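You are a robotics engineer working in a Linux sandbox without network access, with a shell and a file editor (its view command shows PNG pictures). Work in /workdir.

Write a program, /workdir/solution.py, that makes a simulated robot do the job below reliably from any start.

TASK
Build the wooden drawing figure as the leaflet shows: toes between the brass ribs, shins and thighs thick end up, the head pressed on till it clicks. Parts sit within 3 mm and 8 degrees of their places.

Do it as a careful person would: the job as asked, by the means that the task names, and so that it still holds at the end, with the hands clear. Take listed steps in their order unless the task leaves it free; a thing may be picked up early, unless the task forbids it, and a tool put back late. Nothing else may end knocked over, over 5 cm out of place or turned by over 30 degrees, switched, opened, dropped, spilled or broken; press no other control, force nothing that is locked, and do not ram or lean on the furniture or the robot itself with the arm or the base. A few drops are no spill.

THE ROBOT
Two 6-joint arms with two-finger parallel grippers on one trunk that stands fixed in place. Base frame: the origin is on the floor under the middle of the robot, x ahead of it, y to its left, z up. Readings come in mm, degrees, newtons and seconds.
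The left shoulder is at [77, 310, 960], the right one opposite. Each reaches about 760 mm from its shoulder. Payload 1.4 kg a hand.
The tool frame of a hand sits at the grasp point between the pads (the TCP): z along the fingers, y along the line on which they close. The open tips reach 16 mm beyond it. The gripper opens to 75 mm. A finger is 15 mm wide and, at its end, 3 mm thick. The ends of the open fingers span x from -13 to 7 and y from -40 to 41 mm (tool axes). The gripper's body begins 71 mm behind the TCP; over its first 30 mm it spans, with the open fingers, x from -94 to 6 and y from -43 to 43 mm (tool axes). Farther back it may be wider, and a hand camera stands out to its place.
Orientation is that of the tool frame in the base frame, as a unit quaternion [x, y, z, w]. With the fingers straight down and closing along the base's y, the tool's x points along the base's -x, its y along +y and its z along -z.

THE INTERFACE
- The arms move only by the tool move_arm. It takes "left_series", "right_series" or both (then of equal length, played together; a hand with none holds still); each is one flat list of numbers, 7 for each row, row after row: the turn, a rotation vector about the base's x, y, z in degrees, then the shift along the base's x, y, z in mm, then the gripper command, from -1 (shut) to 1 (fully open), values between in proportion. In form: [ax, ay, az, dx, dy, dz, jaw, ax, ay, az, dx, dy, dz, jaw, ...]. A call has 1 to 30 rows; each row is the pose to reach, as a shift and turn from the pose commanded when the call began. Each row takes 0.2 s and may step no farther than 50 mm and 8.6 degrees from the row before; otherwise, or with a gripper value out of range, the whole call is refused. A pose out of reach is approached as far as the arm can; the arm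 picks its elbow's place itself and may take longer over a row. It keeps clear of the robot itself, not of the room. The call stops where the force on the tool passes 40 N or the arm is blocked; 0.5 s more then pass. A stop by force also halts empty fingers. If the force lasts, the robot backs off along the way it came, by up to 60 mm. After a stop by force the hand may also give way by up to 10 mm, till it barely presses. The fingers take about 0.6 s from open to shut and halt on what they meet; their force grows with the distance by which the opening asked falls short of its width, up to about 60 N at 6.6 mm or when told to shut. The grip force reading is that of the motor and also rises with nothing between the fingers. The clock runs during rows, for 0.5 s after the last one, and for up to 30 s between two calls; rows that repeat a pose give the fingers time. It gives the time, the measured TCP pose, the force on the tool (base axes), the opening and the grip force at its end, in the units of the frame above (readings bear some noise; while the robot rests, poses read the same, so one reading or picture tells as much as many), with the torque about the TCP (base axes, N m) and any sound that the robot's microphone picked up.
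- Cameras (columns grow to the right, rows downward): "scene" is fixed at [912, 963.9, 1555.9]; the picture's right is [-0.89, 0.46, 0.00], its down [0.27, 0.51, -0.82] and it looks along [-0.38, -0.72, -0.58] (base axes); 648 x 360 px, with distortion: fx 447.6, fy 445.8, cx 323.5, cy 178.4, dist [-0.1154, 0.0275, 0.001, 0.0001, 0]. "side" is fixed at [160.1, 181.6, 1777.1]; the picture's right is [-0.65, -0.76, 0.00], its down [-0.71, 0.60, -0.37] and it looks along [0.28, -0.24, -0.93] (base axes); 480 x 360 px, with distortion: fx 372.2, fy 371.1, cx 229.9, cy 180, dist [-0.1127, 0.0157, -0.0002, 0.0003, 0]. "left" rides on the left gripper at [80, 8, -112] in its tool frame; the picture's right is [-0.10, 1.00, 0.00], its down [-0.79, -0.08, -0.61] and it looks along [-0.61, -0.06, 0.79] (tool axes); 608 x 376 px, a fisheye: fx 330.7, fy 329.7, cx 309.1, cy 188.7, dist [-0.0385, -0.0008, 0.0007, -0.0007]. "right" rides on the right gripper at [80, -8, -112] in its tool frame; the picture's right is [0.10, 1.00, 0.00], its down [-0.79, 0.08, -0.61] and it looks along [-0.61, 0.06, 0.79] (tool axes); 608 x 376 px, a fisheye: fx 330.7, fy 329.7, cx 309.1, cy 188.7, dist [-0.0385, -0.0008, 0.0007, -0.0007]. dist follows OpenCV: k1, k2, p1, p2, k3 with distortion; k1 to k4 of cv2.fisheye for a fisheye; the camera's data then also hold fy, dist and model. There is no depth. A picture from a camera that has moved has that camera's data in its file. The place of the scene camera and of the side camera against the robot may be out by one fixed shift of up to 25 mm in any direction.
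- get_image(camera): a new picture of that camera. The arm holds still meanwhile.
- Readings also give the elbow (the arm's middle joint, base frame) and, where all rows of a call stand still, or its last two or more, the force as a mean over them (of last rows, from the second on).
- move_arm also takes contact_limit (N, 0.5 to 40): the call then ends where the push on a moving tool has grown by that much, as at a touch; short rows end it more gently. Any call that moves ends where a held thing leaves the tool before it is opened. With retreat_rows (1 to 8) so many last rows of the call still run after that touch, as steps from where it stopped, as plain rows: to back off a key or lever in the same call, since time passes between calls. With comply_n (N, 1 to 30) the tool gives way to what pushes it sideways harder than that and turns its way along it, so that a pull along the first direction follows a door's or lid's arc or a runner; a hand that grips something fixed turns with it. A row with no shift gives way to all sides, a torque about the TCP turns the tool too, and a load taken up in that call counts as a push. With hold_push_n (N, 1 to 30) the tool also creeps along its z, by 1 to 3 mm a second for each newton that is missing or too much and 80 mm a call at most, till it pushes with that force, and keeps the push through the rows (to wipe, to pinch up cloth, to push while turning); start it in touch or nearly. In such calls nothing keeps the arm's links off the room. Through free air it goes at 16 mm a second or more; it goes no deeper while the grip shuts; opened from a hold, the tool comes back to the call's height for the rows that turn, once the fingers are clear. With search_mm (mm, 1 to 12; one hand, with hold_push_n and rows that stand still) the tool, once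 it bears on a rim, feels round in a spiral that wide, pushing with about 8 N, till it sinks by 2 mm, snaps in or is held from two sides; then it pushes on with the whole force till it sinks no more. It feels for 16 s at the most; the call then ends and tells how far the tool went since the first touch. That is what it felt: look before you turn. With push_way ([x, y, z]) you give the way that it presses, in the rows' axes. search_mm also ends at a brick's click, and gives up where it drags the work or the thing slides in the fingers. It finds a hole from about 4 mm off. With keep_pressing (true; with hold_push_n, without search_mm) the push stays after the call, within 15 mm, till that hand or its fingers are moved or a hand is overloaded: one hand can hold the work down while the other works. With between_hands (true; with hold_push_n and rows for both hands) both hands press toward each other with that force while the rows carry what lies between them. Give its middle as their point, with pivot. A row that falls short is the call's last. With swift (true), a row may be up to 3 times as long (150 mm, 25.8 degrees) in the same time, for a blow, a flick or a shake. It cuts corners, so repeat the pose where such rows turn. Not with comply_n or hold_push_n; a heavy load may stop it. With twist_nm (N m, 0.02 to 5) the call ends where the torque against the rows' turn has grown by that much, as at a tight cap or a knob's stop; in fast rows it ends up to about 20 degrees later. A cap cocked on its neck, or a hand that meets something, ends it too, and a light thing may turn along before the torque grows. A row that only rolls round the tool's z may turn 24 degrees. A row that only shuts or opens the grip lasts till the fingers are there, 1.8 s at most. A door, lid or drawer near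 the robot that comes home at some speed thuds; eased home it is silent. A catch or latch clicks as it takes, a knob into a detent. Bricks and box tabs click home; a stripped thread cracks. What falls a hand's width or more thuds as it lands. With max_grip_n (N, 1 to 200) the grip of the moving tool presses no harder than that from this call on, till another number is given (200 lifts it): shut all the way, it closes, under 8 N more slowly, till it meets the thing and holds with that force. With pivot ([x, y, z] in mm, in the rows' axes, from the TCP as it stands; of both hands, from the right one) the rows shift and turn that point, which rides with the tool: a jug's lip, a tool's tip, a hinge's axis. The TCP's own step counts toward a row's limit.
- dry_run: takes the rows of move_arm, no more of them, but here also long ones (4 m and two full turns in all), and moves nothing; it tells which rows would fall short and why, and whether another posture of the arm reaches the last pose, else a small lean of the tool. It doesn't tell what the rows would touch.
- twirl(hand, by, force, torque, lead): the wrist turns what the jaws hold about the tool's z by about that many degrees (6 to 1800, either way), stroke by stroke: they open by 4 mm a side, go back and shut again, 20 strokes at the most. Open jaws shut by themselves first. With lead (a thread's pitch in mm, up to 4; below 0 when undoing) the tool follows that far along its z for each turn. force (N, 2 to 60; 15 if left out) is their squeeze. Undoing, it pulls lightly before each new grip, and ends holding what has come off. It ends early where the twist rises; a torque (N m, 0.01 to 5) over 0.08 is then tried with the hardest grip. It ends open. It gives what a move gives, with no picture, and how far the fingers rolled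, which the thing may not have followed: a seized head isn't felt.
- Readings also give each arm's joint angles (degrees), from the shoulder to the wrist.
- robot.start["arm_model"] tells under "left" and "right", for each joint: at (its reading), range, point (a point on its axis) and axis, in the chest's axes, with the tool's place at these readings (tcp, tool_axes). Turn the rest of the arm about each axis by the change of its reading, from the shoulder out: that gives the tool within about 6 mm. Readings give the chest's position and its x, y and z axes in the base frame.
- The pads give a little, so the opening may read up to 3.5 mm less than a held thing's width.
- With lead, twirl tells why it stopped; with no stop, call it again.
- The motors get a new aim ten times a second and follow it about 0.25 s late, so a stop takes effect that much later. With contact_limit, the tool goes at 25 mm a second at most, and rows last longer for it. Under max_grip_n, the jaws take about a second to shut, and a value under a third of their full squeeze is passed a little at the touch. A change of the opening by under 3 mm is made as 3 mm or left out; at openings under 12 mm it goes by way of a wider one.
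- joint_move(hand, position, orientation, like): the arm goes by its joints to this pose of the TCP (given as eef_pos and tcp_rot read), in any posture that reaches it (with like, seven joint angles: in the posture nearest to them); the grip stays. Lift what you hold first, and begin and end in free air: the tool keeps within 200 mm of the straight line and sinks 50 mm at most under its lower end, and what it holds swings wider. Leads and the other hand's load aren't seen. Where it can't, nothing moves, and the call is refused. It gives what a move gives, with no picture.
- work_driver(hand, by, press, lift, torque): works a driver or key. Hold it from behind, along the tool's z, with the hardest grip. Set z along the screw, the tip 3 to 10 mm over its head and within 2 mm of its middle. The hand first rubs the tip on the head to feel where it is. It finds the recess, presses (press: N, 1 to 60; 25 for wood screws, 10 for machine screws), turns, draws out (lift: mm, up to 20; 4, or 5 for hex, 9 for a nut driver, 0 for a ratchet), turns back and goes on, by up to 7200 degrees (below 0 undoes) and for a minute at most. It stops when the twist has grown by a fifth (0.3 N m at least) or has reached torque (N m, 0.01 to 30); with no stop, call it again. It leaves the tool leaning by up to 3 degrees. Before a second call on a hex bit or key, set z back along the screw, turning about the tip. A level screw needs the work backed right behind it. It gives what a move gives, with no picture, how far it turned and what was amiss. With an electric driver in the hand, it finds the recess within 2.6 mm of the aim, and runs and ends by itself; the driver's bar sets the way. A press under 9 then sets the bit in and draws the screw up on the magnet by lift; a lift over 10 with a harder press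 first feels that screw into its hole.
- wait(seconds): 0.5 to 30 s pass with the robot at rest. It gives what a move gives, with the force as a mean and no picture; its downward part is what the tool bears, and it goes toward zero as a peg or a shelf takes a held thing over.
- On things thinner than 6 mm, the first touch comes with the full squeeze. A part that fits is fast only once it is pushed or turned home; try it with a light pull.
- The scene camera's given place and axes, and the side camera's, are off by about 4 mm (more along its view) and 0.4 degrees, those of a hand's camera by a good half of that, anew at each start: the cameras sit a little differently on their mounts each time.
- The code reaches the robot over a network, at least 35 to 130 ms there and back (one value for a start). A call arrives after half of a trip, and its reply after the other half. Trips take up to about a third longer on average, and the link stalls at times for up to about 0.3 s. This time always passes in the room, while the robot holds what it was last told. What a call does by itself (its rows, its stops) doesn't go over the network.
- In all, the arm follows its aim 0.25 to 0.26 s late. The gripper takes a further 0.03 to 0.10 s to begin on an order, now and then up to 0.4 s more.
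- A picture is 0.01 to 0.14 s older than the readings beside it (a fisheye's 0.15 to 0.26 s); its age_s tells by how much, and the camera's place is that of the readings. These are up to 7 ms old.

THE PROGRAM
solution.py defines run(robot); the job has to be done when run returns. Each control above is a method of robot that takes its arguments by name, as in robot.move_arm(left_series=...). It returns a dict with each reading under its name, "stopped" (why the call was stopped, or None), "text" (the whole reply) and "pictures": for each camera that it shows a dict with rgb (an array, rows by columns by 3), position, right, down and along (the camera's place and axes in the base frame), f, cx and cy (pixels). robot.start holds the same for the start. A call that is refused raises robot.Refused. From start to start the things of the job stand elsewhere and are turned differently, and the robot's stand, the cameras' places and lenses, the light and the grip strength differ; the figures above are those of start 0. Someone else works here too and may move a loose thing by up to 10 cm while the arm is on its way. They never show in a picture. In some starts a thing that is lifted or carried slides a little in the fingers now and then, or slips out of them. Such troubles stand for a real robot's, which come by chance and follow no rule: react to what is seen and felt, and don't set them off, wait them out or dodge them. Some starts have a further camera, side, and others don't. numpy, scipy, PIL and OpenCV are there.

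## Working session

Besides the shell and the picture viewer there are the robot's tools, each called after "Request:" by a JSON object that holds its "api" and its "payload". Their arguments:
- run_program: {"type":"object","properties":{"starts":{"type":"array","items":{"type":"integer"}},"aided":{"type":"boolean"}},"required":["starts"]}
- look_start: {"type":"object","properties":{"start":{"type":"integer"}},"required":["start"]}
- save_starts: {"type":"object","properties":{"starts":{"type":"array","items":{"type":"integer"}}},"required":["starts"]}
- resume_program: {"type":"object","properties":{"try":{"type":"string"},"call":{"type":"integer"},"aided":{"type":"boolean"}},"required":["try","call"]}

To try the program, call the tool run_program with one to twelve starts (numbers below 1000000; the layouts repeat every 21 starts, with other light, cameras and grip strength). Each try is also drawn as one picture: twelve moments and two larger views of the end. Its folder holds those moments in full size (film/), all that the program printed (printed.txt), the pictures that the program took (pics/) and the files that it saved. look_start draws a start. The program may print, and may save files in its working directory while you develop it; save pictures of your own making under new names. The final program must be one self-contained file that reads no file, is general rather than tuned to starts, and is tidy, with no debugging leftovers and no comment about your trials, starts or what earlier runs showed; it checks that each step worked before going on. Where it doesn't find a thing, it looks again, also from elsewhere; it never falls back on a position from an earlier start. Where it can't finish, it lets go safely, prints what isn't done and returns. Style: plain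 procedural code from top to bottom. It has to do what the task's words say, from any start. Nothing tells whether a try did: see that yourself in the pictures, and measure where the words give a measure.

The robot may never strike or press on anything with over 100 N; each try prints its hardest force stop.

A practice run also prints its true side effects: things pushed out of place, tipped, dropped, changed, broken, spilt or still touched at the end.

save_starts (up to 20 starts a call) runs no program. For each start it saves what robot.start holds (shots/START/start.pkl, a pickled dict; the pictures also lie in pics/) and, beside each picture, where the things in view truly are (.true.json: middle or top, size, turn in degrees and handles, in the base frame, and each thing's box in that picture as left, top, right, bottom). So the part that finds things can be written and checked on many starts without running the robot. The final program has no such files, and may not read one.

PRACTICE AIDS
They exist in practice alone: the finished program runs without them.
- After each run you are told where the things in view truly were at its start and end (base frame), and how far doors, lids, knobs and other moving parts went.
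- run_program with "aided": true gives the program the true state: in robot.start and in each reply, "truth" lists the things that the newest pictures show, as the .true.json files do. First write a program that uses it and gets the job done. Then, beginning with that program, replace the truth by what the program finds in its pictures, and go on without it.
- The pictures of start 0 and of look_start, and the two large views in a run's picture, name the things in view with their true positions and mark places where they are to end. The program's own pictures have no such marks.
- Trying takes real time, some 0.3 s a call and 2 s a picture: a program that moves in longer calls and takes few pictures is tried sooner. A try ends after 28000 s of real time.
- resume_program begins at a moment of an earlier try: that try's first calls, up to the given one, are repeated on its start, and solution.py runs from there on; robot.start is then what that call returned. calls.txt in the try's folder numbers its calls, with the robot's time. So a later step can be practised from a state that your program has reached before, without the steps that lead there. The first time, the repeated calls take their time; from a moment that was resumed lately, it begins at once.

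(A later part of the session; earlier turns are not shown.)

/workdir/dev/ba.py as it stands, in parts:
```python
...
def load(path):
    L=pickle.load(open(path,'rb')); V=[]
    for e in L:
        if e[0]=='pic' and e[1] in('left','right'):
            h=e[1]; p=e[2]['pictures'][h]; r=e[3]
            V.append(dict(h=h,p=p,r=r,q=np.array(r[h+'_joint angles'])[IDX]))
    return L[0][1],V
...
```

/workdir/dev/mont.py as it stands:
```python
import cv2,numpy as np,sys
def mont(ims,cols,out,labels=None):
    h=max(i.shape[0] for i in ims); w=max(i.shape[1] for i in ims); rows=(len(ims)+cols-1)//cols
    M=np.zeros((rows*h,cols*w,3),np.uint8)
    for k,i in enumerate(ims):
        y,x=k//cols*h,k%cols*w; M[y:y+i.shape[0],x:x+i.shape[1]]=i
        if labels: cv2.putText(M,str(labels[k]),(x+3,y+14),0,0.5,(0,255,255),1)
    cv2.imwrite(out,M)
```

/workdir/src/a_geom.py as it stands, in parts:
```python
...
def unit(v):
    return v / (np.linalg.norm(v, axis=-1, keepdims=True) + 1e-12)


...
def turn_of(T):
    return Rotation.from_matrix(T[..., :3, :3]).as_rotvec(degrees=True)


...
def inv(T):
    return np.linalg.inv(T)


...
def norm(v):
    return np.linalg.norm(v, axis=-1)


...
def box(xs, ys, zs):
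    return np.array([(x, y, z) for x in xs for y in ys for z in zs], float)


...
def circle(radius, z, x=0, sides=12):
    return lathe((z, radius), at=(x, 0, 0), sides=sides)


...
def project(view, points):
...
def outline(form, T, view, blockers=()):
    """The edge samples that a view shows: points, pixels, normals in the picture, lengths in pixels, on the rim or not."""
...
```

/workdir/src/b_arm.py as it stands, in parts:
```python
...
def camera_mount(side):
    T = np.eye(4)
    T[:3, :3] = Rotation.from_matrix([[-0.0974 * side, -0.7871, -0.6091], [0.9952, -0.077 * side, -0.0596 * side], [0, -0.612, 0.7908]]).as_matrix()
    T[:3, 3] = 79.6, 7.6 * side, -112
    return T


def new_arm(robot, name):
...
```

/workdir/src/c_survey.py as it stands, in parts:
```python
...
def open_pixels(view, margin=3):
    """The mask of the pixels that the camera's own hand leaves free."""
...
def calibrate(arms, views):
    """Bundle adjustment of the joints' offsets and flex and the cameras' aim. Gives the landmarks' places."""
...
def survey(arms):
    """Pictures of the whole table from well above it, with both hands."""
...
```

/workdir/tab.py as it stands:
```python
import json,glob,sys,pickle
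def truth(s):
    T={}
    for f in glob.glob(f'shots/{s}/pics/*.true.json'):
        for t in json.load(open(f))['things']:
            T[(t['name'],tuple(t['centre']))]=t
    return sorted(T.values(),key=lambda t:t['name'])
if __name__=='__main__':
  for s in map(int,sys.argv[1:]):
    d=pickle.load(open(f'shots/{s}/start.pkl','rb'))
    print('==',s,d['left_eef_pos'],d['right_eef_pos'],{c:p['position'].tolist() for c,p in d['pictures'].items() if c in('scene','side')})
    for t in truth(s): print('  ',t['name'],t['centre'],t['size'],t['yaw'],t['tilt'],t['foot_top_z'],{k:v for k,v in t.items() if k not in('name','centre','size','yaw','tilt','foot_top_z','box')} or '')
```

Request:
{"api": "run_program", "payload": {"starts": [0,1,2,3,4,5,6,7,8,9,10]}}

```text
start 0: the program ran to its end; ended at 130 s after 88 calls; force stops 0; side effects: none; picture: runs/012_start0/film.png
truly, at the start (base frame, mm): figure stand middle [477.0, -92.0, 817.0], turned 173.0 degrees; wooden foot middle [366.0, 7.0, 738.0], turned -91.0 degrees; wooden foot middle [474.0, 65.0, 745.0], turned 129.0 degrees; wooden shin middle [419.0, 159.0, 759.0], turned -81.0 degrees; wooden shin middle [470.0, 288.0, 759.0], turned -81.0 degrees; small joint ball middle [588.0, -62.0, 736.0], turned 114.0 degrees; small joint ball middle [315.0, 256.0, 736.0], turned -68.0 degrees; wooden thigh middle [545.0, 168.0, 766.0], turned 40.0 degrees; wooden thigh middle [410.0, 218.0, 766.0], turned -81.0 degrees; small joint ball middle [608.0, 188.0, 739.0], turned 90.0 degrees; small joint ball middle [374.0, 282.0, 745.0], turned 104.0 degrees; wooden pelvis middle [341.0, -372.0, 781.0], turned -31.0 degrees; large waist ball middle [618.0, -309.0, 738.0], turned -3.0 degrees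; wooden chest middle [325.0, -221.0, 759.0], turned -98.0 degrees; wooden arm middle [540.0, -383.0, 811.0], turned -90.0 degrees; wooden arm middle [540.0, -328.0, 811.0], turned 90.0 degrees
truly, at the end (base frame, mm): figure stand middle [477.0, -92.0, 817.0], turned 173.0 degrees; wooden foot middle [366.0, 7.0, 738.0], turned -91.0 degrees; wooden foot middle [474.0, 65.0, 745.0], turned 129.0 degrees; wooden shin middle [419.0, 159.0, 759.0], turned -81.0 degrees; wooden shin middle [470.0, 288.0, 759.0], turned -81.0 degrees; small joint ball middle [588.0, -62.0, 736.0], turned 114.0 degrees; small joint ball middle [315.0, 256.0, 736.0], turned -68.0 degrees; wooden thigh middle [545.0, 168.0, 766.0], turned 40.0 degrees; wooden thigh middle [410.0, 218.0, 766.0], turned -81.0 degrees; small joint ball middle [608.0, 188.0, 739.0], turned 90.0 degrees; small joint ball middle [374.0, 282.0, 745.0], turned 104.0 degrees; wooden pelvis middle [341.0, -372.0, 781.0], turned -31.0 degrees; large waist ball middle [618.0, -309.0, 738.0], turned -3.0 degrees; wooden chest middle [325.0, -221.0, 759.0], turned -98.0 degrees; wooden arm middle [540.0, -383.0, 811.0], turned -90.0 degrees; wooden arm middle [540.0, -328.0, 811.0], turned 90.0 degrees
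real 68 cpu 1

start 1: the program ran to its end; ended at 135 s after 88 calls; force stops 0; side effects: none; picture: runs/012_start1/film.png
truly, at the start (base frame, mm): figure stand middle [495.0, 15.0, 817.0], turned -167.0 degrees; wooden foot middle [549.0, 304.0, 743.0], turned 155.0 degrees; wooden foot middle [480.0, 445.0, 738.0], turned 67.0 degrees; wooden shin middle [373.0, 252.0, 759.0], turned -145.0 degrees; wooden shin middle [430.0, 352.0, 759.0], turned -90.0 degrees; small joint ball middle [336.0, 108.0, 736.0], turned 77.0 degrees; small joint ball middle [554.0, 239.0, 739.0], turned 85.0 degrees; wooden thigh middle [500.0, 232.0, 766.0], turned -90.0 degrees; wooden thigh middle [360.0, 292.0, 766.0], turned -90.0 degrees; small joint ball middle [354.0, 32.0, 736.0], turned 119.0 degrees; small joint ball middle [291.0, 216.0, 736.0], turned 42.0 degrees; wooden pelvis middle [367.0, -442.0, 781.0], turned 148.0 degrees; large waist ball middle [551.0, -305.0, 742.0], turned -100.0 degrees; wooden chest middle [289.0, -323.0, 759.0], turned -119.0 degrees; wooden arm middle [490.0, -283.0, 811.0], turned -90.0 degrees; wooden arm middle [490.0, -228.0, 811.0], turned 90.0 degrees
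truly, at the end (base frame, mm): figure stand middle [495.0, 15.0, 817.0], turned -167.0 degrees; wooden foot middle [549.0, 304.0, 743.0], turned 155.0 degrees; wooden foot middle [480.0, 445.0, 738.0], turned 67.0 degrees; wooden shin middle [373.0, 252.0, 759.0], turned -145.0 degrees; wooden shin middle [430.0, 352.0, 759.0], turned -90.0 degrees; small joint ball middle [336.0, 108.0, 736.0], turned 77.0 degrees; small joint ball middle [554.0, 239.0, 739.0], turned 85.0 degrees; wooden thigh middle [500.0, 232.0, 766.0], turned -90.0 degrees; wooden thigh middle [360.0, 292.0, 766.0], turned -90.0 degrees; small joint ball middle [354.0, 32.0, 736.0], turned 119.0 degrees; small joint ball middle [291.0, 216.0, 736.0], turned 42.0 degrees; wooden pelvis middle [367.0, -442.0, 781.0], turned 148.0 degrees; large waist ball middle [551.0, -305.0, 742.0], turned -100.0 degrees; wooden chest middle [289.0, -323.0, 759.0], turned -119.0 degrees; wooden arm middle [490.0, -283.0, 811.0], turned -90.0 degrees; wooden arm middle [490.0, -228.0, 811.0], turned 90.0 degrees
real 71 cpu 1

start 2: the program ran to its end; ended at 127 s after 88 calls; force stops 0; side effects: none; picture: runs/012_start2/film.png
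truly, at the start (base frame, mm): figure stand middle [517.0, -97.0, 817.0], turned 175.0 degrees; wooden foot middle [404.0, -133.0, 738.0], turned 150.0 degrees; wooden foot middle [606.0, 197.0, 747.0], turned 51.0 degrees; wooden shin middle [460.0, 85.0, 759.0], turned -90.0 degrees; wooden shin middle [528.0, 193.0, 759.0], turned 28.0 degrees; small joint ball middle [524.0, 307.0, 736.0], turned 97.0 degrees; small joint ball middle [565.0, 135.0, 745.0], turned -166.0 degrees; wooden thigh middle [600.0, 85.0, 766.0], turned -90.0 degrees; wooden thigh middle [460.0, 145.0, 766.0], turned -90.0 degrees; small joint ball middle [627.0, 271.0, 736.0], turned 25.0 degrees; small joint ball middle [368.0, 169.0, 736.0], turned -141.0 degrees; wooden pelvis middle [442.0, -200.0, 781.0], turned -2.0 degrees; large waist ball middle [336.0, -350.0, 738.0], turned 144.0 degrees; wooden chest middle [462.0, -320.0, 768.0], turned 101.0 degrees; wooden arm middle [536.0, -454.0, 811.0], turned -98.0 degrees; wooden arm middle [543.0, -399.0, 811.0], turned 82.0 degrees
truly, at the end (base frame, mm): figure stand middle [517.0, -97.0, 817.0], turned 175.0 degrees; wooden foot middle [404.0, -133.0, 738.0], turned 150.0 degrees; wooden foot middle [606.0, 197.0, 747.0], turned 51.0 degrees; wooden shin middle [460.0, 85.0, 759.0], turned -90.0 degrees; wooden shin middle [528.0, 193.0, 759.0], turned 28.0 degrees; small joint ball middle [524.0, 307.0, 736.0], turned 97.0 degrees; small joint ball middle [565.0, 135.0, 745.0], turned -166.0 degrees; wooden thigh middle [600.0, 85.0, 766.0], turned -90.0 degrees; wooden thigh middle [460.0, 145.0, 766.0], turned -90.0 degrees; small joint ball middle [627.0, 271.0, 736.0], turned 25.0 degrees; small joint ball middle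 [368.0, 169.0, 736.0], turned -141.0 degrees; wooden pelvis middle [442.0, -200.0, 781.0], turned -2.0 degrees; large waist ball middle [336.0, -350.0, 738.0], turned 144.0 degrees; wooden chest middle [462.0, -320.0, 768.0], turned 101.0 degrees; wooden arm middle [536.0, -454.0, 811.0], turned -98.0 degrees; wooden arm middle [543.0, -399.0, 811.0], turned 82.0 degrees
real 68 cpu 1

start 3: the program ran to its end; ended at 132 s after 88 calls; force stops 0; side effects: none; picture: runs/012_start3/film.png
truly, at the start (base frame, mm): figure stand middle [486.0, -14.0, 817.0], turned -21.0 degrees; wooden foot middle [422.0, 196.0, 747.0], turned 28.0 degrees; wooden foot middle [495.0, 381.0, 738.0], turned -157.0 degrees; wooden shin middle [360.0, 185.0, 759.0], turned -90.0 degrees; wooden shin middle [430.0, 305.0, 759.0], turned -90.0 degrees; small joint ball middle [295.0, -51.0, 736.0], turned 19.0 degrees; small joint ball middle [312.0, 27.0, 736.0], turned 39.0 degrees; wooden thigh middle [500.0, 185.0, 766.0], turned -90.0 degrees; wooden thigh middle [346.0, 260.0, 766.0], turned 41.0 degrees; small joint ball middle [572.0, 130.0, 736.0], turned 111.0 degrees; small joint ball middle [280.0, 192.0, 736.0], turned -16.0 degrees; wooden pelvis middle [381.0, -256.0, 790.0], turned 10.0 degrees; large waist ball middle [414.0, -355.0, 747.0], turned -140.0 degrees; wooden chest middle [336.0, -324.0, 768.0], turned -33.0 degrees; wooden arm middle [485.0, -355.0, 811.0], turned -103.0 degrees; wooden arm middle [497.0, -302.0, 811.0], turned 77.0 degrees
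truly, at the end (base frame, mm): figure stand middle [486.0, -14.0, 817.0], turned -21.0 degrees; wooden foot middle [422.0, 196.0, 747.0], turned 28.0 degrees; wooden foot middle [495.0, 381.0, 738.0], turned -157.0 degrees; wooden shin middle [360.0, 185.0, 759.0], turned -90.0 degrees; wooden shin middle [430.0, 305.0, 759.0], turned -90.0 degrees; small joint ball middle [295.0, -51.0, 736.0], turned 19.0 degrees; small joint ball middle [312.0, 27.0, 736.0], turned 39.0 degrees; wooden thigh middle [500.0, 185.0, 766.0], turned -90.0 degrees; wooden thigh middle [346.0, 260.0, 766.0], turned 41.0 degrees; small joint ball middle [572.0, 130.0, 736.0], turned 111.0 degrees; small joint ball middle [280.0, 192.0, 736.0], turned -16.0 degrees; wooden pelvis middle [381.0, -256.0, 790.0], turned 10.0 degrees; large waist ball middle [414.0, -355.0, 747.0], turned -140.0 degrees; wooden chest middle [336.0, -324.0, 768.0], turned -33.0 degrees; wooden arm middle [485.0, -355.0, 811.0], turned -103.0 degrees; wooden arm middle [497.0, -302.0, 811.0], turned 77.0 degrees
real 72 cpu 1

start 4: the program ran to its end; ended at 129 s after 88 calls; force stops 0; side effects: none; picture: runs/012_start4/film.png
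truly, at the start (base frame, mm): figure stand middle [465.0, -86.0, 817.0], turned -116.0 degrees; wooden foot middle [282.0, -224.0, 738.0], turned -43.0 degrees; wooden foot middle [452.0, 33.0, 742.0], turned 91.0 degrees; wooden shin middle [361.0, 144.0, 759.0], turned -93.0 degrees; wooden shin middle [447.0, 243.0, 759.0], turned 11.0 degrees; small joint ball middle [469.0, 86.0, 745.0], turned 8.0 degrees; small joint ball middle [415.0, 318.0, 739.0], turned 137.0 degrees; wooden thigh middle [500.0, 136.0, 766.0], turned -93.0 degrees; wooden thigh middle [364.0, 204.0, 766.0], turned -93.0 degrees; small joint ball middle [341.0, -66.0, 736.0], turned 70.0 degrees; small joint ball middle [327.0, 135.0, 745.0], turned -85.0 degrees; wooden pelvis middle [279.0, -370.0, 781.0], turned -172.0 degrees; large waist ball middle [294.0, -152.0, 738.0], turned -124.0 degrees; wooden chest middle [362.0, -382.0, 768.0], turned 118.0 degrees; wooden arm middle [490.0, -382.0, 811.0], turned -90.0 degrees; wooden arm middle [490.0, -328.0, 811.0], turned 90.0 degrees
truly, at the end (base frame, mm): figure stand middle [465.0, -86.0, 817.0], turned -116.0 degrees; wooden foot middle [282.0, -224.0, 738.0], turned -43.0 degrees; wooden foot middle [452.0, 33.0, 742.0], turned 91.0 degrees; wooden shin middle [361.0, 144.0, 759.0], turned -93.0 degrees; wooden shin middle [447.0, 243.0, 759.0], turned 11.0 degrees; small joint ball middle [469.0, 86.0, 745.0], turned 8.0 degrees; small joint ball middle [415.0, 318.0, 739.0], turned 137.0 degrees; wooden thigh middle [500.0, 136.0, 766.0], turned -93.0 degrees; wooden thigh middle [364.0, 204.0, 766.0], turned -93.0 degrees; small joint ball middle [341.0, -66.0, 736.0], turned 70.0 degrees; small joint ball middle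 [327.0, 135.0, 745.0], turned -85.0 degrees; wooden pelvis middle [279.0, -370.0, 781.0], turned -172.0 degrees; large waist ball middle [294.0, -152.0, 738.0], turned -124.0 degrees; wooden chest middle [362.0, -382.0, 768.0], turned 118.0 degrees; wooden arm middle [490.0, -382.0, 811.0], turned -90.0 degrees; wooden arm middle [490.0, -328.0, 811.0], turned 90.0 degrees
real 67 cpu 1

start 5: the program ran to its end; ended at 138 s after 88 calls; force stops 0; side effects: none; picture: runs/012_start5/film.png
truly, at the start (base frame, mm): figure stand middle [449.0, -69.0, 817.0], turned -87.0 degrees; wooden foot middle [350.0, 44.0, 738.0], turned -57.0 degrees; wooden foot middle [330.0, -33.0, 738.0], turned 12.0 degrees; wooden shin middle [419.0, 150.0, 759.0], turned -91.0 degrees; wooden shin middle [492.0, 268.0, 759.0], turned -91.0 degrees; small joint ball middle [335.0, -102.0, 736.0], turned -149.0 degrees; small joint ball middle [568.0, 216.0, 745.0], turned 140.0 degrees; wooden thigh middle [571.0, 141.0, 766.0], turned 92.0 degrees; wooden thigh middle [420.0, 210.0, 766.0], turned -91.0 degrees; small joint ball middle [474.0, 362.0, 736.0], turned -114.0 degrees; small joint ball middle [564.0, 68.0, 745.0], turned -27.0 degrees; wooden pelvis middle [607.0, -193.0, 781.0], turned -95.0 degrees; large waist ball middle [319.0, -318.0, 738.0], turned -152.0 degrees; wooden chest middle [404.0, -245.0, 768.0], turned -70.0 degrees; wooden arm middle [540.0, -383.0, 811.0], turned -90.0 degrees; wooden arm middle [540.0, -328.0, 811.0], turned 90.0 degrees
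truly, at the end (base frame, mm): figure stand middle [536.0, -97.0, 817.0], turned -87.0 degrees; wooden foot middle [350.0, 44.0, 738.0], turned -57.0 degrees; wooden foot middle [330.0, -33.0, 738.0], turned 12.0 degrees; wooden shin middle [419.0, 150.0, 759.0], turned -91.0 degrees; wooden shin middle [492.0, 268.0, 759.0], turned -91.0 degrees; small joint ball middle [335.0, -102.0, 736.0], turned -149.0 degrees; small joint ball middle [568.0, 216.0, 745.0], turned 140.0 degrees; wooden thigh middle [571.0, 141.0, 766.0], turned 92.0 degrees; wooden thigh middle [420.0, 210.0, 766.0], turned -91.0 degrees; small joint ball middle [474.0, 362.0, 736.0], turned -114.0 degrees; small joint ball middle [564.0, 68.0, 745.0], turned -27.0 degrees; wooden pelvis middle [607.0, -193.0, 781.0], turned -95.0 degrees; large waist ball middle [319.0, -318.0, 738.0], turned -152.0 degrees; wooden chest middle [404.0, -245.0, 768.0], turned -70.0 degrees; wooden arm middle [540.0, -383.0, 811.0], turned -90.0 degrees; wooden arm middle [540.0, -328.0, 811.0], turned 90.0 degrees
real 72 cpu 1

start 6: the program ran to its end; ended at 131 s after 88 calls; force stops 0; side effects: none; picture: runs/012_start6/film.png
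truly, at the start (base frame, mm): figure stand middle [477.0, -118.0, 817.0], turned -63.0 degrees; wooden foot middle [337.0, -35.0, 738.0], turned -122.0 degrees; wooden foot middle [346.0, 205.0, 738.0], turned 97.0 degrees; wooden shin middle [410.0, 85.0, 759.0], turned -90.0 degrees; wooden shin middle [480.0, 205.0, 759.0], turned -90.0 degrees; small joint ball middle [433.0, 224.0, 745.0], turned -169.0 degrees; small joint ball middle [480.0, 286.0, 736.0], turned -27.0 degrees; wooden thigh middle [550.0, 85.0, 766.0], turned -90.0 degrees; wooden thigh middle [429.0, 136.0, 766.0], turned 31.0 degrees; small joint ball middle [538.0, 149.0, 745.0], turned -113.0 degrees; small joint ball middle [586.0, 276.0, 736.0], turned -118.0 degrees; wooden pelvis middle [335.0, -184.0, 781.0], turned -76.0 degrees; large waist ball middle [483.0, -406.0, 747.0], turned 129.0 degrees; wooden chest middle [337.0, -382.0, 759.0], turned 116.0 degrees; wooden arm middle [552.0, -485.0, 811.0], turned -98.0 degrees; wooden arm middle [559.0, -431.0, 811.0], turned 82.0 degrees
truly, at the end (base frame, mm): figure stand middle [477.0, -118.0, 817.0], turned -63.0 degrees; wooden foot middle [337.0, -35.0, 738.0], turned -122.0 degrees; wooden foot middle [346.0, 205.0, 738.0], turned 97.0 degrees; wooden shin middle [410.0, 85.0, 759.0], turned -90.0 degrees; wooden shin middle [480.0, 205.0, 759.0], turned -90.0 degrees; small joint ball middle [433.0, 224.0, 745.0], turned -169.0 degrees; small joint ball middle [480.0, 286.0, 736.0], turned -27.0 degrees; wooden thigh middle [550.0, 85.0, 766.0], turned -90.0 degrees; wooden thigh middle [429.0, 136.0, 766.0], turned 31.0 degrees; small joint ball middle [538.0, 149.0, 745.0], turned -113.0 degrees; small joint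 ball middle [586.0, 276.0, 736.0], turned -118.0 degrees; wooden pelvis middle [335.0, -184.0, 781.0], turned -76.0 degrees; large waist ball middle [483.0, -406.0, 747.0], turned 129.0 degrees; wooden chest middle [337.0, -382.0, 759.0], turned 116.0 degrees; wooden arm middle [552.0, -485.0, 811.0], turned -98.0 degrees; wooden arm middle [559.0, -431.0, 811.0], turned 82.0 degrees
real 63 cpu 1

start 7: the program ran to its end; ended at 129 s after 88 calls; force stops 0; side effects: none; picture: runs/012_start7/film.png
truly, at the start (base frame, mm): figure stand middle [548.0, -24.0, 817.0], turned -74.0 degrees; wooden foot middle [540.0, 420.0, 738.0], turned 108.0 degrees; wooden foot middle [619.0, 366.0, 738.0], turned 63.0 degrees; wooden shin middle [478.0, 171.0, 759.0], turned -90.0 degrees; wooden shin middle [548.0, 291.0, 759.0], turned -90.0 degrees; small joint ball middle [396.0, 297.0, 736.0], turned -39.0 degrees; small joint ball middle [412.0, 32.0, 736.0], turned -106.0 degrees; wooden thigh middle [599.0, 180.0, 766.0], turned 54.0 degrees; wooden thigh middle [466.0, 243.0, 766.0], turned -40.0 degrees; small joint ball middle [381.0, 219.0, 736.0], turned -12.0 degrees; small joint ball middle [548.0, 247.0, 745.0], turned 158.0 degrees; wooden pelvis middle [547.0, -306.0, 790.0], turned 40.0 degrees; large waist ball middle [391.0, -217.0, 738.0], turned 84.0 degrees; wooden chest middle [508.0, -208.0, 768.0], turned -16.0 degrees; wooden arm middle [608.0, -350.0, 811.0], turned -86.0 degrees; wooden arm middle [604.0, -295.0, 811.0], turned 94.0 degrees
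truly, at the end (base frame, mm): figure stand middle [548.0, -24.0, 817.0], turned -74.0 degrees; wooden foot middle [540.0, 420.0, 738.0], turned 108.0 degrees; wooden foot middle [619.0, 366.0, 738.0], turned 63.0 degrees; wooden shin middle [478.0, 171.0, 759.0], turned -90.0 degrees; wooden shin middle [548.0, 291.0, 759.0], turned -90.0 degrees; small joint ball middle [396.0, 297.0, 736.0], turned -39.0 degrees; small joint ball middle [412.0, 32.0, 736.0], turned -106.0 degrees; wooden thigh middle [599.0, 180.0, 766.0], turned 54.0 degrees; wooden thigh middle [466.0, 243.0, 766.0], turned -40.0 degrees; small joint ball middle [381.0, 219.0, 736.0], turned -12.0 degrees; small joint ball middle [548.0, 247.0, 745.0], turned 158.0 degrees; wooden pelvis middle [547.0, -306.0, 790.0], turned 40.0 degrees; large waist ball middle [391.0, -217.0, 738.0], turned 84.0 degrees; wooden chest middle [508.0, -208.0, 768.0], turned -16.0 degrees; wooden arm middle [608.0, -350.0, 811.0], turned -86.0 degrees; wooden arm middle [604.0, -295.0, 811.0], turned 94.0 degrees
real 66 cpu 1

start 8: the program ran to its end; ended at 137 s after 88 calls; force stops 0; side effects: none; picture: runs/012_start8/film.png
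truly, at the start (base frame, mm): figure stand middle [473.0, -105.0, 817.0], turned 0.0 degrees; wooden foot middle [387.0, 260.0, 742.0], turned -88.0 degrees; wooden foot middle [334.0, -132.0, 738.0], turned -10.0 degrees; wooden shin middle [408.0, 95.0, 759.0], turned -91.0 degrees; wooden shin middle [481.0, 214.0, 759.0], turned -91.0 degrees; small joint ball middle [318.0, 28.0, 736.0], turned 80.0 degrees; small joint ball middle [380.0, -165.0, 736.0], turned 21.0 degrees; wooden thigh middle [548.0, 92.0, 766.0], turned -91.0 degrees; wooden thigh middle [409.0, 155.0, 766.0], turned -91.0 degrees; small joint ball middle [403.0, -206.0, 736.0], turned 170.0 degrees; small joint ball middle [619.0, 145.0, 736.0], turned 179.0 degrees; wooden pelvis middle [335.0, -292.0, 781.0], turned -58.0 degrees; large waist ball middle [472.0, -303.0, 747.0], turned -145.0 degrees; wooden chest middle [341.0, -403.0, 746.0], turned 80.0 degrees; wooden arm middle [560.0, -431.0, 811.0], turned -94.0 degrees; wooden arm middle [564.0, -376.0, 811.0], turned 86.0 degrees
truly, at the end (base frame, mm): figure stand middle [473.0, -105.0, 817.0], turned 0.0 degrees; wooden foot middle [387.0, 260.0, 742.0], turned -88.0 degrees; wooden foot middle [334.0, -132.0, 738.0], turned -10.0 degrees; wooden shin middle [408.0, 95.0, 759.0], turned -91.0 degrees; wooden shin middle [481.0, 214.0, 759.0], turned -91.0 degrees; small joint ball middle [318.0, 28.0, 736.0], turned 80.0 degrees; small joint ball middle [380.0, -165.0, 736.0], turned 21.0 degrees; wooden thigh middle [548.0, 92.0, 766.0], turned -91.0 degrees; wooden thigh middle [409.0, 155.0, 766.0], turned -91.0 degrees; small joint ball middle [403.0, -206.0, 736.0], turned 170.0 degrees; small joint ball middle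 [619.0, 145.0, 736.0], turned 179.0 degrees; wooden pelvis middle [335.0, -292.0, 781.0], turned -58.0 degrees; large waist ball middle [472.0, -303.0, 747.0], turned -145.0 degrees; wooden chest middle [341.0, -403.0, 746.0], turned 80.0 degrees; wooden arm middle [560.0, -431.0, 811.0], turned -94.0 degrees; wooden arm middle [564.0, -376.0, 811.0], turned 86.0 degrees
real 66 cpu 1

start 9: the program ran to its end; ended at 134 s after 88 calls; force stops 0; side effects: none; picture: runs/012_start9/film.png
truly, at the start (base frame, mm): figure stand middle [452.0, -96.0, 817.0], turned -80.0 degrees; wooden foot middle [314.0, -133.0, 738.0], turned 145.0 degrees; wooden foot middle [497.0, 47.0, 747.0], turned 37.0 degrees; wooden shin middle [360.0, 135.0, 759.0], turned -90.0 degrees; wooden shin middle [444.0, 229.0, 759.0], turned 111.0 degrees; small joint ball middle [343.0, -40.0, 736.0], turned 17.0 degrees; small joint ball middle [273.0, 263.0, 736.0], turned 146.0 degrees; wooden thigh middle [500.0, 135.0, 766.0], turned -90.0 degrees; wooden thigh middle [360.0, 195.0, 766.0], turned -90.0 degrees; small joint ball middle [539.0, 178.0, 745.0], turned -99.0 degrees; small joint ball middle [443.0, 372.0, 736.0], turned -9.0 degrees; wooden pelvis middle [433.0, -393.0, 790.0], turned 155.0 degrees; large waist ball middle [414.0, -255.0, 747.0], turned 122.0 degrees; wooden chest middle [512.0, -515.0, 759.0], turned 109.0 degrees; wooden arm middle [490.0, -382.0, 811.0], turned -90.0 degrees; wooden arm middle [490.0, -328.0, 811.0], turned 90.0 degrees
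truly, at the end (base frame, mm): figure stand middle [508.0, -95.0, 817.0], turned -78.0 degrees; wooden foot middle [314.0, -133.0, 738.0], turned 145.0 degrees; wooden foot middle [497.0, 47.0, 747.0], turned 37.0 degrees; wooden shin middle [360.0, 135.0, 759.0], turned -90.0 degrees; wooden shin middle [444.0, 229.0, 759.0], turned 111.0 degrees; small joint ball middle [343.0, -40.0, 736.0], turned 17.0 degrees; small joint ball middle [273.0, 263.0, 736.0], turned 146.0 degrees; wooden thigh middle [500.0, 135.0, 766.0], turned -90.0 degrees; wooden thigh middle [360.0, 195.0, 766.0], turned -90.0 degrees; small joint ball middle [539.0, 178.0, 745.0], turned -99.0 degrees; small joint ball middle [443.0, 372.0, 736.0], turned -9.0 degrees; wooden pelvis middle [433.0, -393.0, 790.0], turned 155.0 degrees; large waist ball middle [414.0, -255.0, 747.0], turned 122.0 degrees; wooden chest middle [512.0, -515.0, 759.0], turned 109.0 degrees; wooden arm middle [490.0, -382.0, 811.0], turned -90.0 degrees; wooden arm middle [490.0, -328.0, 811.0], turned 90.0 degrees
real 63 cpu 1

start 10: the program ran to its end; ended at 128 s after 88 calls; force stops 0; side effects: none; picture: runs/012_start10/film.png
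truly, at the start (base frame, mm): figure stand middle [504.0, -62.0, 817.0], turned 86.0 degrees; wooden foot middle [319.0, 6.0, 738.0], turned -14.0 degrees; wooden foot middle [528.0, 335.0, 738.0], turned 147.0 degrees; wooden shin middle [410.0, 135.0, 759.0], turned -90.0 degrees; wooden shin middle [466.0, 264.0, 759.0], turned -81.0 degrees; small joint ball middle [633.0, -30.0, 736.0], turned -106.0 degrees; small joint ball middle [492.0, 65.0, 745.0], turned -65.0 degrees; wooden thigh middle [550.0, 135.0, 766.0], turned -90.0 degrees; wooden thigh middle [410.0, 195.0, 766.0], turned -90.0 degrees; small joint ball middle [602.0, 344.0, 736.0], turned -68.0 degrees; small joint ball middle [584.0, 300.0, 736.0], turned -139.0 degrees; wooden pelvis middle [375.0, -182.0, 781.0], turned 10.0 degrees; large waist ball middle [369.0, -350.0, 743.0], turned 66.0 degrees; wooden chest middle [347.0, -442.0, 759.0], turned -62.0 degrees; wooden arm middle [549.0, -434.0, 811.0], turned -98.0 degrees; wooden arm middle [556.0, -380.0, 811.0], turned 82.0 degrees
truly, at the end (base frame, mm): figure stand middle [504.0, -62.0, 817.0], turned 86.0 degrees; wooden foot middle [319.0, 6.0, 738.0], turned -14.0 degrees; wooden foot middle [528.0, 335.0, 738.0], turned 147.0 degrees; wooden shin middle [410.0, 135.0, 759.0], turned -90.0 degrees; wooden shin middle [466.0, 264.0, 759.0], turned -81.0 degrees; small joint ball middle [633.0, -30.0, 736.0], turned -106.0 degrees; small joint ball middle [492.0, 65.0, 745.0], turned -65.0 degrees; wooden thigh middle [550.0, 135.0, 766.0], turned -90.0 degrees; wooden thigh middle [410.0, 195.0, 766.0], turned -90.0 degrees; small joint ball middle [602.0, 344.0, 736.0], turned -68.0 degrees; small joint ball middle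 [584.0, 300.0, 736.0], turned -139.0 degrees; wooden pelvis middle [375.0, -182.0, 781.0], turned 10.0 degrees; large waist ball middle [369.0, -350.0, 743.0], turned 66.0 degrees; wooden chest middle [347.0, -442.0, 759.0], turned -62.0 degrees; wooden arm middle [549.0, -434.0, 811.0], turned -98.0 degrees; wooden arm middle [556.0, -380.0, 811.0], turned 82.0 degrees
real 68 cpu 1
```

Request:
{"api": "run_program", "payload": {"starts": [12,13,18,19,20]}}

```text
start 12: the program ran to its end; ended at 130 s after 88 calls; force stops 0; side effects: none; picture: runs/013_start12/film.png
truly, at the start (base frame, mm): figure stand middle [470.0, -29.0, 817.0], turned 85.0 degrees; wooden foot middle [529.0, 416.0, 738.0], turned -174.0 degrees; wooden foot middle [510.0, 217.0, 747.0], turned -2.0 degrees; wooden shin middle [460.0, 185.0, 759.0], turned -90.0 degrees; wooden shin middle [530.0, 305.0, 759.0], turned -90.0 degrees; small joint ball middle [407.0, 178.0, 739.0], turned -180.0 degrees; small joint ball middle [371.0, 22.0, 736.0], turned -56.0 degrees; wooden thigh middle [596.0, 169.0, 766.0], turned 44.0 degrees; wooden thigh middle [460.0, 245.0, 766.0], turned -90.0 degrees; small joint ball middle [388.0, 358.0, 736.0], turned 166.0 degrees; small joint ball middle [594.0, 50.0, 736.0], turned -125.0 degrees; wooden pelvis middle [372.0, -260.0, 739.0], turned -111.0 degrees; large waist ball middle [579.0, -198.0, 747.0], turned 50.0 degrees; wooden chest middle [483.0, -495.0, 759.0], turned 172.0 degrees; wooden arm middle [622.0, -331.0, 811.0], turned -90.0 degrees; wooden arm middle [622.0, -276.0, 811.0], turned 90.0 degrees
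truly, at the end (base frame, mm): figure stand middle [470.0, -29.0, 817.0], turned 85.0 degrees; wooden foot middle [529.0, 416.0, 738.0], turned -174.0 degrees; wooden foot middle [510.0, 217.0, 747.0], turned -2.0 degrees; wooden shin middle [460.0, 185.0, 759.0], turned -90.0 degrees; wooden shin middle [530.0, 305.0, 759.0], turned -90.0 degrees; small joint ball middle [407.0, 178.0, 739.0], turned -180.0 degrees; small joint ball middle [371.0, 22.0, 736.0], turned -56.0 degrees; wooden thigh middle [596.0, 169.0, 766.0], turned 44.0 degrees; wooden thigh middle [460.0, 245.0, 766.0], turned -90.0 degrees; small joint ball middle [388.0, 358.0, 736.0], turned 166.0 degrees; small joint ball middle [594.0, 50.0, 736.0], turned -125.0 degrees; wooden pelvis middle [372.0, -260.0, 739.0], turned -111.0 degrees; large waist ball middle [579.0, -198.0, 747.0], turned 50.0 degrees; wooden chest middle [483.0, -495.0, 759.0], turned 172.0 degrees; wooden arm middle [622.0, -331.0, 811.0], turned -90.0 degrees; wooden arm middle [622.0, -276.0, 811.0], turned 90.0 degrees
real 51 cpu 1

start 13: the program ran to its end; ended at 130 s after 88 calls; force stops 0; side effects: none; picture: runs/013_start13/film.png
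truly, at the start (base frame, mm): figure stand middle [598.0, 48.0, 817.0], turned -98.0 degrees; wooden foot middle [466.0, 492.0, 738.0], turned 166.0 degrees; wooden foot middle [521.0, 322.0, 747.0], turned -67.0 degrees; wooden shin middle [469.0, 267.0, 759.0], turned -86.0 degrees; wooden shin middle [520.0, 407.0, 759.0], turned -32.0 degrees; small joint ball middle [404.0, 7.0, 736.0], turned -33.0 degrees; small joint ball middle [436.0, 251.0, 745.0], turned 50.0 degrees; wooden thigh middle [603.0, 294.0, 766.0], turned 28.0 degrees; wooden thigh middle [465.0, 327.0, 766.0], turned -86.0 degrees; small joint ball middle [386.0, 142.0, 736.0], turned 108.0 degrees; small joint ball middle [649.0, 191.0, 745.0], turned 29.0 degrees; wooden pelvis middle [475.0, 92.0, 781.0], turned 47.0 degrees; large waist ball middle [577.0, -316.0, 743.0], turned -24.0 degrees; wooden chest middle [469.0, -123.0, 768.0], turned -83.0 degrees; wooden arm middle [544.0, -237.0, 811.0], turned -94.0 degrees; wooden arm middle [547.0, -183.0, 811.0], turned 86.0 degrees
truly, at the end (base frame, mm): figure stand middle [598.0, 48.0, 817.0], turned -98.0 degrees; wooden foot middle [466.0, 492.0, 738.0], turned 166.0 degrees; wooden foot middle [521.0, 322.0, 747.0], turned -67.0 degrees; wooden shin middle [469.0, 267.0, 759.0], turned -86.0 degrees; wooden shin middle [520.0, 407.0, 759.0], turned -32.0 degrees; small joint ball middle [404.0, 7.0, 736.0], turned -33.0 degrees; small joint ball middle [436.0, 251.0, 745.0], turned 50.0 degrees; wooden thigh middle [603.0, 294.0, 766.0], turned 28.0 degrees; wooden thigh middle [465.0, 327.0, 766.0], turned -86.0 degrees; small joint ball middle [386.0, 142.0, 736.0], turned 108.0 degrees; small joint ball middle [649.0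, 191.0, 745.0], turned 29.0 degrees; wooden pelvis middle [475.0, 92.0, 781.0], turned 47.0 degrees; large waist ball middle [577.0, -316.0, 743.0], turned -24.0 degrees; wooden chest middle [469.0, -123.0, 768.0], turned -83.0 degrees; wooden arm middle [544.0, -237.0, 811.0], turned -94.0 degrees; wooden arm middle [547.0, -183.0, 811.0], turned 86.0 degrees
real 51 cpu 1

start 18: the program ran to its end; ended at 130 s after 88 calls; force stops 0; side effects: none; picture: runs/013_start18/film.png
truly, at the start (base frame, mm): figure stand middle [542.0, 196.0, 817.0], turned 77.0 degrees; wooden foot middle [426.0, 578.0, 738.0], turned 128.0 degrees; wooden foot middle [603.0, 628.0, 738.0], turned 134.0 degrees; wooden shin middle [460.0, 385.0, 759.0], turned -90.0 degrees; wooden shin middle [531.0, 469.0, 759.0], turned 52.0 degrees; small joint ball middle [367.0, 299.0, 736.0], turned 159.0 degrees; small joint ball middle [586.0, 324.0, 745.0], turned 42.0 degrees; wooden thigh middle [600.0, 385.0, 766.0], turned -90.0 degrees; wooden thigh middle [460.0, 445.0, 766.0], turned -90.0 degrees; small joint ball middle [403.0, 228.0, 736.0], turned 40.0 degrees; small joint ball middle [672.0, 176.0, 736.0], turned 7.0 degrees; wooden pelvis middle [397.0, 129.0, 781.0], turned 68.0 degrees; large waist ball middle [532.0, -256.0, 738.0], turned 112.0 degrees; wooden chest middle [504.0, -23.0, 768.0], turned 107.0 degrees; wooden arm middle [594.0, -125.0, 811.0], turned -94.0 degrees; wooden arm middle [597.0, -70.0, 811.0], turned 86.0 degrees
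truly, at the end (base frame, mm): figure stand middle [542.0, 196.0, 817.0], turned 77.0 degrees; wooden foot middle [426.0, 578.0, 738.0], turned 128.0 degrees; wooden foot middle [603.0, 628.0, 738.0], turned 134.0 degrees; wooden shin middle [460.0, 385.0, 759.0], turned -90.0 degrees; wooden shin middle [531.0, 469.0, 759.0], turned 52.0 degrees; small joint ball middle [367.0, 299.0, 736.0], turned 159.0 degrees; small joint ball middle [586.0, 324.0, 745.0], turned 42.0 degrees; wooden thigh middle [600.0, 385.0, 766.0], turned -90.0 degrees; wooden thigh middle [460.0, 445.0, 766.0], turned -90.0 degrees; small joint ball middle [403.0, 228.0, 736.0], turned 40.0 degrees; small joint ball middle [672.0, 176.0, 736.0], turned 7.0 degrees; wooden pelvis middle [397.0, 129.0, 781.0], turned 68.0 degrees; large waist ball middle [532.0, -256.0, 738.0], turned 112.0 degrees; wooden chest middle [504.0, -23.0, 768.0], turned 107.0 degrees; wooden arm middle [594.0, -125.0, 811.0], turned -94.0 degrees; wooden arm middle [597.0, -70.0, 811.0], turned 86.0 degrees
real 51 cpu 1

start 19: the program ran to its end; ended at 129 s after 88 calls; force stops 0; side effects: none; picture: runs/013_start19/film.png
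truly, at the start (base frame, mm): figure stand middle [475.0, 68.0, 817.0], turned -22.0 degrees; wooden foot middle [480.0, 206.0, 747.0], turned -164.0 degrees; wooden foot middle [367.0, 225.0, 738.0], turned -149.0 degrees; wooden shin middle [460.0, 285.0, 759.0], turned -90.0 degrees; wooden shin middle [543.0, 393.0, 759.0], turned -151.0 degrees; small joint ball middle [724.0, 96.0, 736.0], turned -57.0 degrees; small joint ball middle [417.0, 477.0, 736.0], turned -64.0 degrees; wooden thigh middle [621.0, 274.0, 766.0], turned 179.0 degrees; wooden thigh middle [448.0, 349.0, 766.0], turned 8.0 degrees; small joint ball middle [479.0, 477.0, 736.0], turned 51.0 degrees; small joint ball middle [586.0, 368.0, 745.0], turned 38.0 degrees; wooden pelvis middle [660.0, 136.0, 781.0], turned -83.0 degrees; large waist ball middle [583.0, -347.0, 738.0], turned -76.0 degrees; wooden chest middle [401.0, -241.0, 759.0], turned -51.0 degrees; wooden arm middle [590.0, -233.0, 811.0], turned -90.0 degrees; wooden arm middle [590.0, -178.0, 811.0], turned 90.0 degrees
truly, at the end (base frame, mm): figure stand middle [475.0, 68.0, 817.0], turned -22.0 degrees; wooden foot middle [480.0, 206.0, 747.0], turned -164.0 degrees; wooden foot middle [367.0, 225.0, 738.0], turned -149.0 degrees; wooden shin middle [460.0, 285.0, 759.0], turned -90.0 degrees; wooden shin middle [543.0, 393.0, 759.0], turned -151.0 degrees; small joint ball middle [724.0, 96.0, 736.0], turned -57.0 degrees; small joint ball middle [417.0, 477.0, 736.0], turned -64.0 degrees; wooden thigh middle [621.0, 274.0, 766.0], turned 179.0 degrees; wooden thigh middle [448.0, 349.0, 766.0], turned 8.0 degrees; small joint ball middle [479.0, 477.0, 736.0], turned 51.0 degrees; small joint ball middle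 [586.0, 368.0, 745.0], turned 38.0 degrees; wooden pelvis middle [660.0, 136.0, 781.0], turned -83.0 degrees; large waist ball middle [583.0, -347.0, 738.0], turned -76.0 degrees; wooden chest middle [401.0, -241.0, 759.0], turned -51.0 degrees; wooden arm middle [590.0, -233.0, 811.0], turned -90.0 degrees; wooden arm middle [590.0, -178.0, 811.0], turned 90.0 degrees
real 53 cpu 1

start 20: the program ran to its end; ended at 129 s after 88 calls; force stops 0; side effects: none; picture: runs/013_start20/film.png
truly, at the start (base frame, mm): figure stand middle [505.0, 33.0, 817.0], turned -84.0 degrees; wooden foot middle [434.0, 122.0, 739.0], turned 86.0 degrees; wooden foot middle [601.0, 320.0, 744.0], turned -137.0 degrees; wooden shin middle [425.0, 220.0, 759.0], turned -104.0 degrees; wooden shin middle [487.0, 370.0, 759.0], turned 32.0 degrees; small joint ball middle [608.0, -7.0, 736.0], turned 162.0 degrees; small joint ball middle [350.0, 76.0, 736.0], turned -27.0 degrees; wooden thigh middle [550.0, 235.0, 766.0], turned -90.0 degrees; wooden thigh middle [410.0, 295.0, 766.0], turned -90.0 degrees; small joint ball middle [381.0, 31.0, 736.0], turned -171.0 degrees; small joint ball middle [576.0, 414.0, 736.0], turned 12.0 degrees; wooden pelvis middle [336.0, -313.0, 781.0], turned 134.0 degrees; large waist ball middle [444.0, -291.0, 747.0], turned 60.0 degrees; wooden chest middle [559.0, -400.0, 759.0], turned 165.0 degrees; wooden arm middle [540.0, -283.0, 811.0], turned -90.0 degrees; wooden arm middle [540.0, -228.0, 811.0], turned 90.0 degrees
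truly, at the end (base frame, mm): figure stand middle [505.0, 33.0, 817.0], turned -84.0 degrees; wooden foot middle [434.0, 122.0, 739.0], turned 86.0 degrees; wooden foot middle [601.0, 320.0, 744.0], turned -137.0 degrees; wooden shin middle [425.0, 220.0, 759.0], turned -104.0 degrees; wooden shin middle [487.0, 370.0, 759.0], turned 32.0 degrees; small joint ball middle [608.0, -7.0, 736.0], turned 162.0 degrees; small joint ball middle [350.0, 76.0, 736.0], turned -27.0 degrees; wooden thigh middle [550.0, 235.0, 766.0], turned -90.0 degrees; wooden thigh middle [410.0, 295.0, 766.0], turned -90.0 degrees; small joint ball middle [381.0, 31.0, 736.0], turned -171.0 degrees; small joint ball middle [576.0, 414.0, 736.0], turned 12.0 degrees; wooden pelvis middle [336.0, -313.0, 781.0], turned 134.0 degrees; large waist ball middle [444.0, -291.0, 747.0], turned 60.0 degrees; wooden chest middle [559.0, -400.0, 759.0], turned 165.0 degrees; wooden arm middle [540.0, -283.0, 811.0], turned -90.0 degrees; wooden arm middle [540.0, -228.0, 811.0], turned 90.0 degrees
real 51 cpu 1
```

```bash
cd /workdir && cat > dev/rep.py <<'EOF'
import sys,pickle,os,glob,json,time,importlib
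import numpy as np, cv2
os.chdir('/workdir'); sys.path[:0]=['/workdir','/workdir/dev']
np.set_printoptions(precision=2,suppress=True,linewidth=200)
from mont import mont
from tab import truth
def build(files=None):
    import types
    src=''.join(open(f).read() for f in (files or sorted(glob.glob('src/*.py'))))
    path=f'/tmp/m{os.getpid()}.py'; open(path,'w').write(src); m=types.ModuleType('m'); sys.modules['m']=m; exec(compile(src,path,'exec'),m.__dict__); return m
class Done(BaseException): pass
class Replay:
    class Refused(Exception): pass
    def __init__(s,run):
        s.dir=glob.glob(f'runs/{run}')[0]; s.log=pickle.load(open(s.dir+'/log.pkl','rb')); s.start=s.log[0][2]; s.i=0
        s.pics=sorted([f for f in glob.glob(s.dir+'/pics/*.png') if not os.path.basename(f).startswith('000')],key=lambda f:int(os.path.basename(f).split('_')[0])); s.np=0
    def __getattr__(s,name):
        if name.startswith('__'): raise AttributeError
        def call(**k):
            s.i+=1
            if s.i>=len(s.log) or s.log[s.i][0]!=name: raise Done(f'{s.i} {name}')
            r=s.log[s.i][2]
            if isinstance(r,str): raise s.Refused(r)
            if name=='get_image':
                c=k['camera']; f=s.pics[s.np]; s.np+=1
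                if c not in f: raise Done(f'{s.i} camera')
                r={**r,'pictures':{c:{**r['pictures'][c],'rgb':np.ascontiguousarray(cv2.imread(f)[...,::-1])}}}
            return r
        return call
def overlay(m,v,items,X,half,size=300):
    z=m.unit(X-v.T[:3,3]); x=m.unit(np.cross(z,m.UP)); y=np.cross(z,x); g=np.linspace(-half,half,size)
    im=cv2.remap(np.ascontiguousarray(v.rgb[...,::-1]),m.project(v,X+g[None,:,None]*x+g[:,None,None]*y).astype(np.float32),None,cv2.INTER_CUBIC)
    for form,T in items:
        P,_,_,_,rim=m.outline(form,T,v)[:5]; D=P-v.T[:3,3]; D=D/(D@z)[:,None]*m.norm(X-v.T[:3,3])
        for a,b,r in zip(D@x,D@y,rim):
            if abs(a)<half and abs(b)<half: cv2.circle(im,(int(round((a/half+1)/2*(size-1)*4)),int(round((b/half+1)/2*(size-1)*4))),3,(255,0,255) if r else (255,255,0),-1,cv2.LINE_AA,2)
    return im
def top(m,v,z=730,res=1.,box=(200,900,-650,720)):
    X,Y=np.meshgrid(np.arange(box[1],box[0],-res),np.arange(box[3],box[2],-res),indexing='ij'); uv=m.project(v,np.dstack([X,Y,np.full_like(X,z)])).astype(np.float32)
    return cv2.remap(np.ascontiguousarray(v.rgb[...,::-1]),uv,None,cv2.INTER_LINEAR),cv2.remap(m.open_pixels(v),uv,None,cv2.INTER_NEAREST)
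EOF
cat > dev/cal.py <<'EOF'
from rep import *
m=build()
for s in map(int,sys.argv[1:]):
    r=Replay(f'01[23]_start{s}'); arms=[m.new_arm(r,n) for n in('left','right')]; views=m.survey(arms); t=time.time()
    P,e=m.calibrate(arms,views)
    near=P[(P[:,0]>250)&(P[:,0]<650)&(abs(P[:,1])<600)&(P[:,2]>700)&(P[:,2]<760)]
    print(s,'t %.1f e %.2f n %d'%(time.time()-t,e,len(P)),np.histogram(near[:,2],np.arange(720,750,2))[0])
    for a in arms: print('   ',a.offsets,a.flex[1:5],a.mount[:3,3]-m.camera_mount(a.side)[:3,3],m.turn_of(a.mount@m.inv(m.camera_mount(a.side))))
    for a in arms: a.robot=None
    for v in views: del v.marks,v.rays,v.tones,v.edges
    pickle.dump((arms,views,P),open(f'dev/cal{s}.pkl','wb'))
EOF
rm -f dev/geo*.pkl.bak; python3 dev/cal.py 0 1 2 3 4 5
```

```text
Traceback (most recent call last):
  File "/workdir/dev/cal.py", line 5, in <module>
    P,e=m.calibrate(arms,views)
        ~~~~~~~~~~~^^^^^^^^^^^^
  File "/tmp/m2830.py", line 477, in calibrate
    find_mount(arm, [view for view in views if view.arm is arm])
    ~~~~~~~~~~^^^^^^^^^^^^^^^^^^^^^^^^^^^^^^^^^^^^^^^^^^^^^^^^^^
  File "/tmp/m2830.py", line 431, in find_mount
    shift = shifts[edge_match(field, project(lens, rim + shifts[:, None]), normals).sum(1).argmax()]
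                   ~~~~~~~~~~^^^^^^^^^^^^^^^^^^^^^^^^^^^^^^^^^^^^^^^^^^^^^^^^^^^^^^
  File "/tmp/m2830.py", line 217, in edge_match
    values = sample(field, pixels)
  File "/tmp/m2830.py", line 152, in sample
    values = cv2.remap(image, flat, None, cv2.INTER_LINEAR, borderMode=cv2.BORDER_REPLICATE)
cv2.error: OpenCV(4.12.0) /io/opencv/modules/imgproc/src/imgwarp.cpp:1713: error: (-215:Assertion failed) dst.cols < SHRT_MAX && dst.rows < SHRT_MAX && src.cols < SHRT_MAX && src.rows < SHRT_MAX in function 'remap'
```

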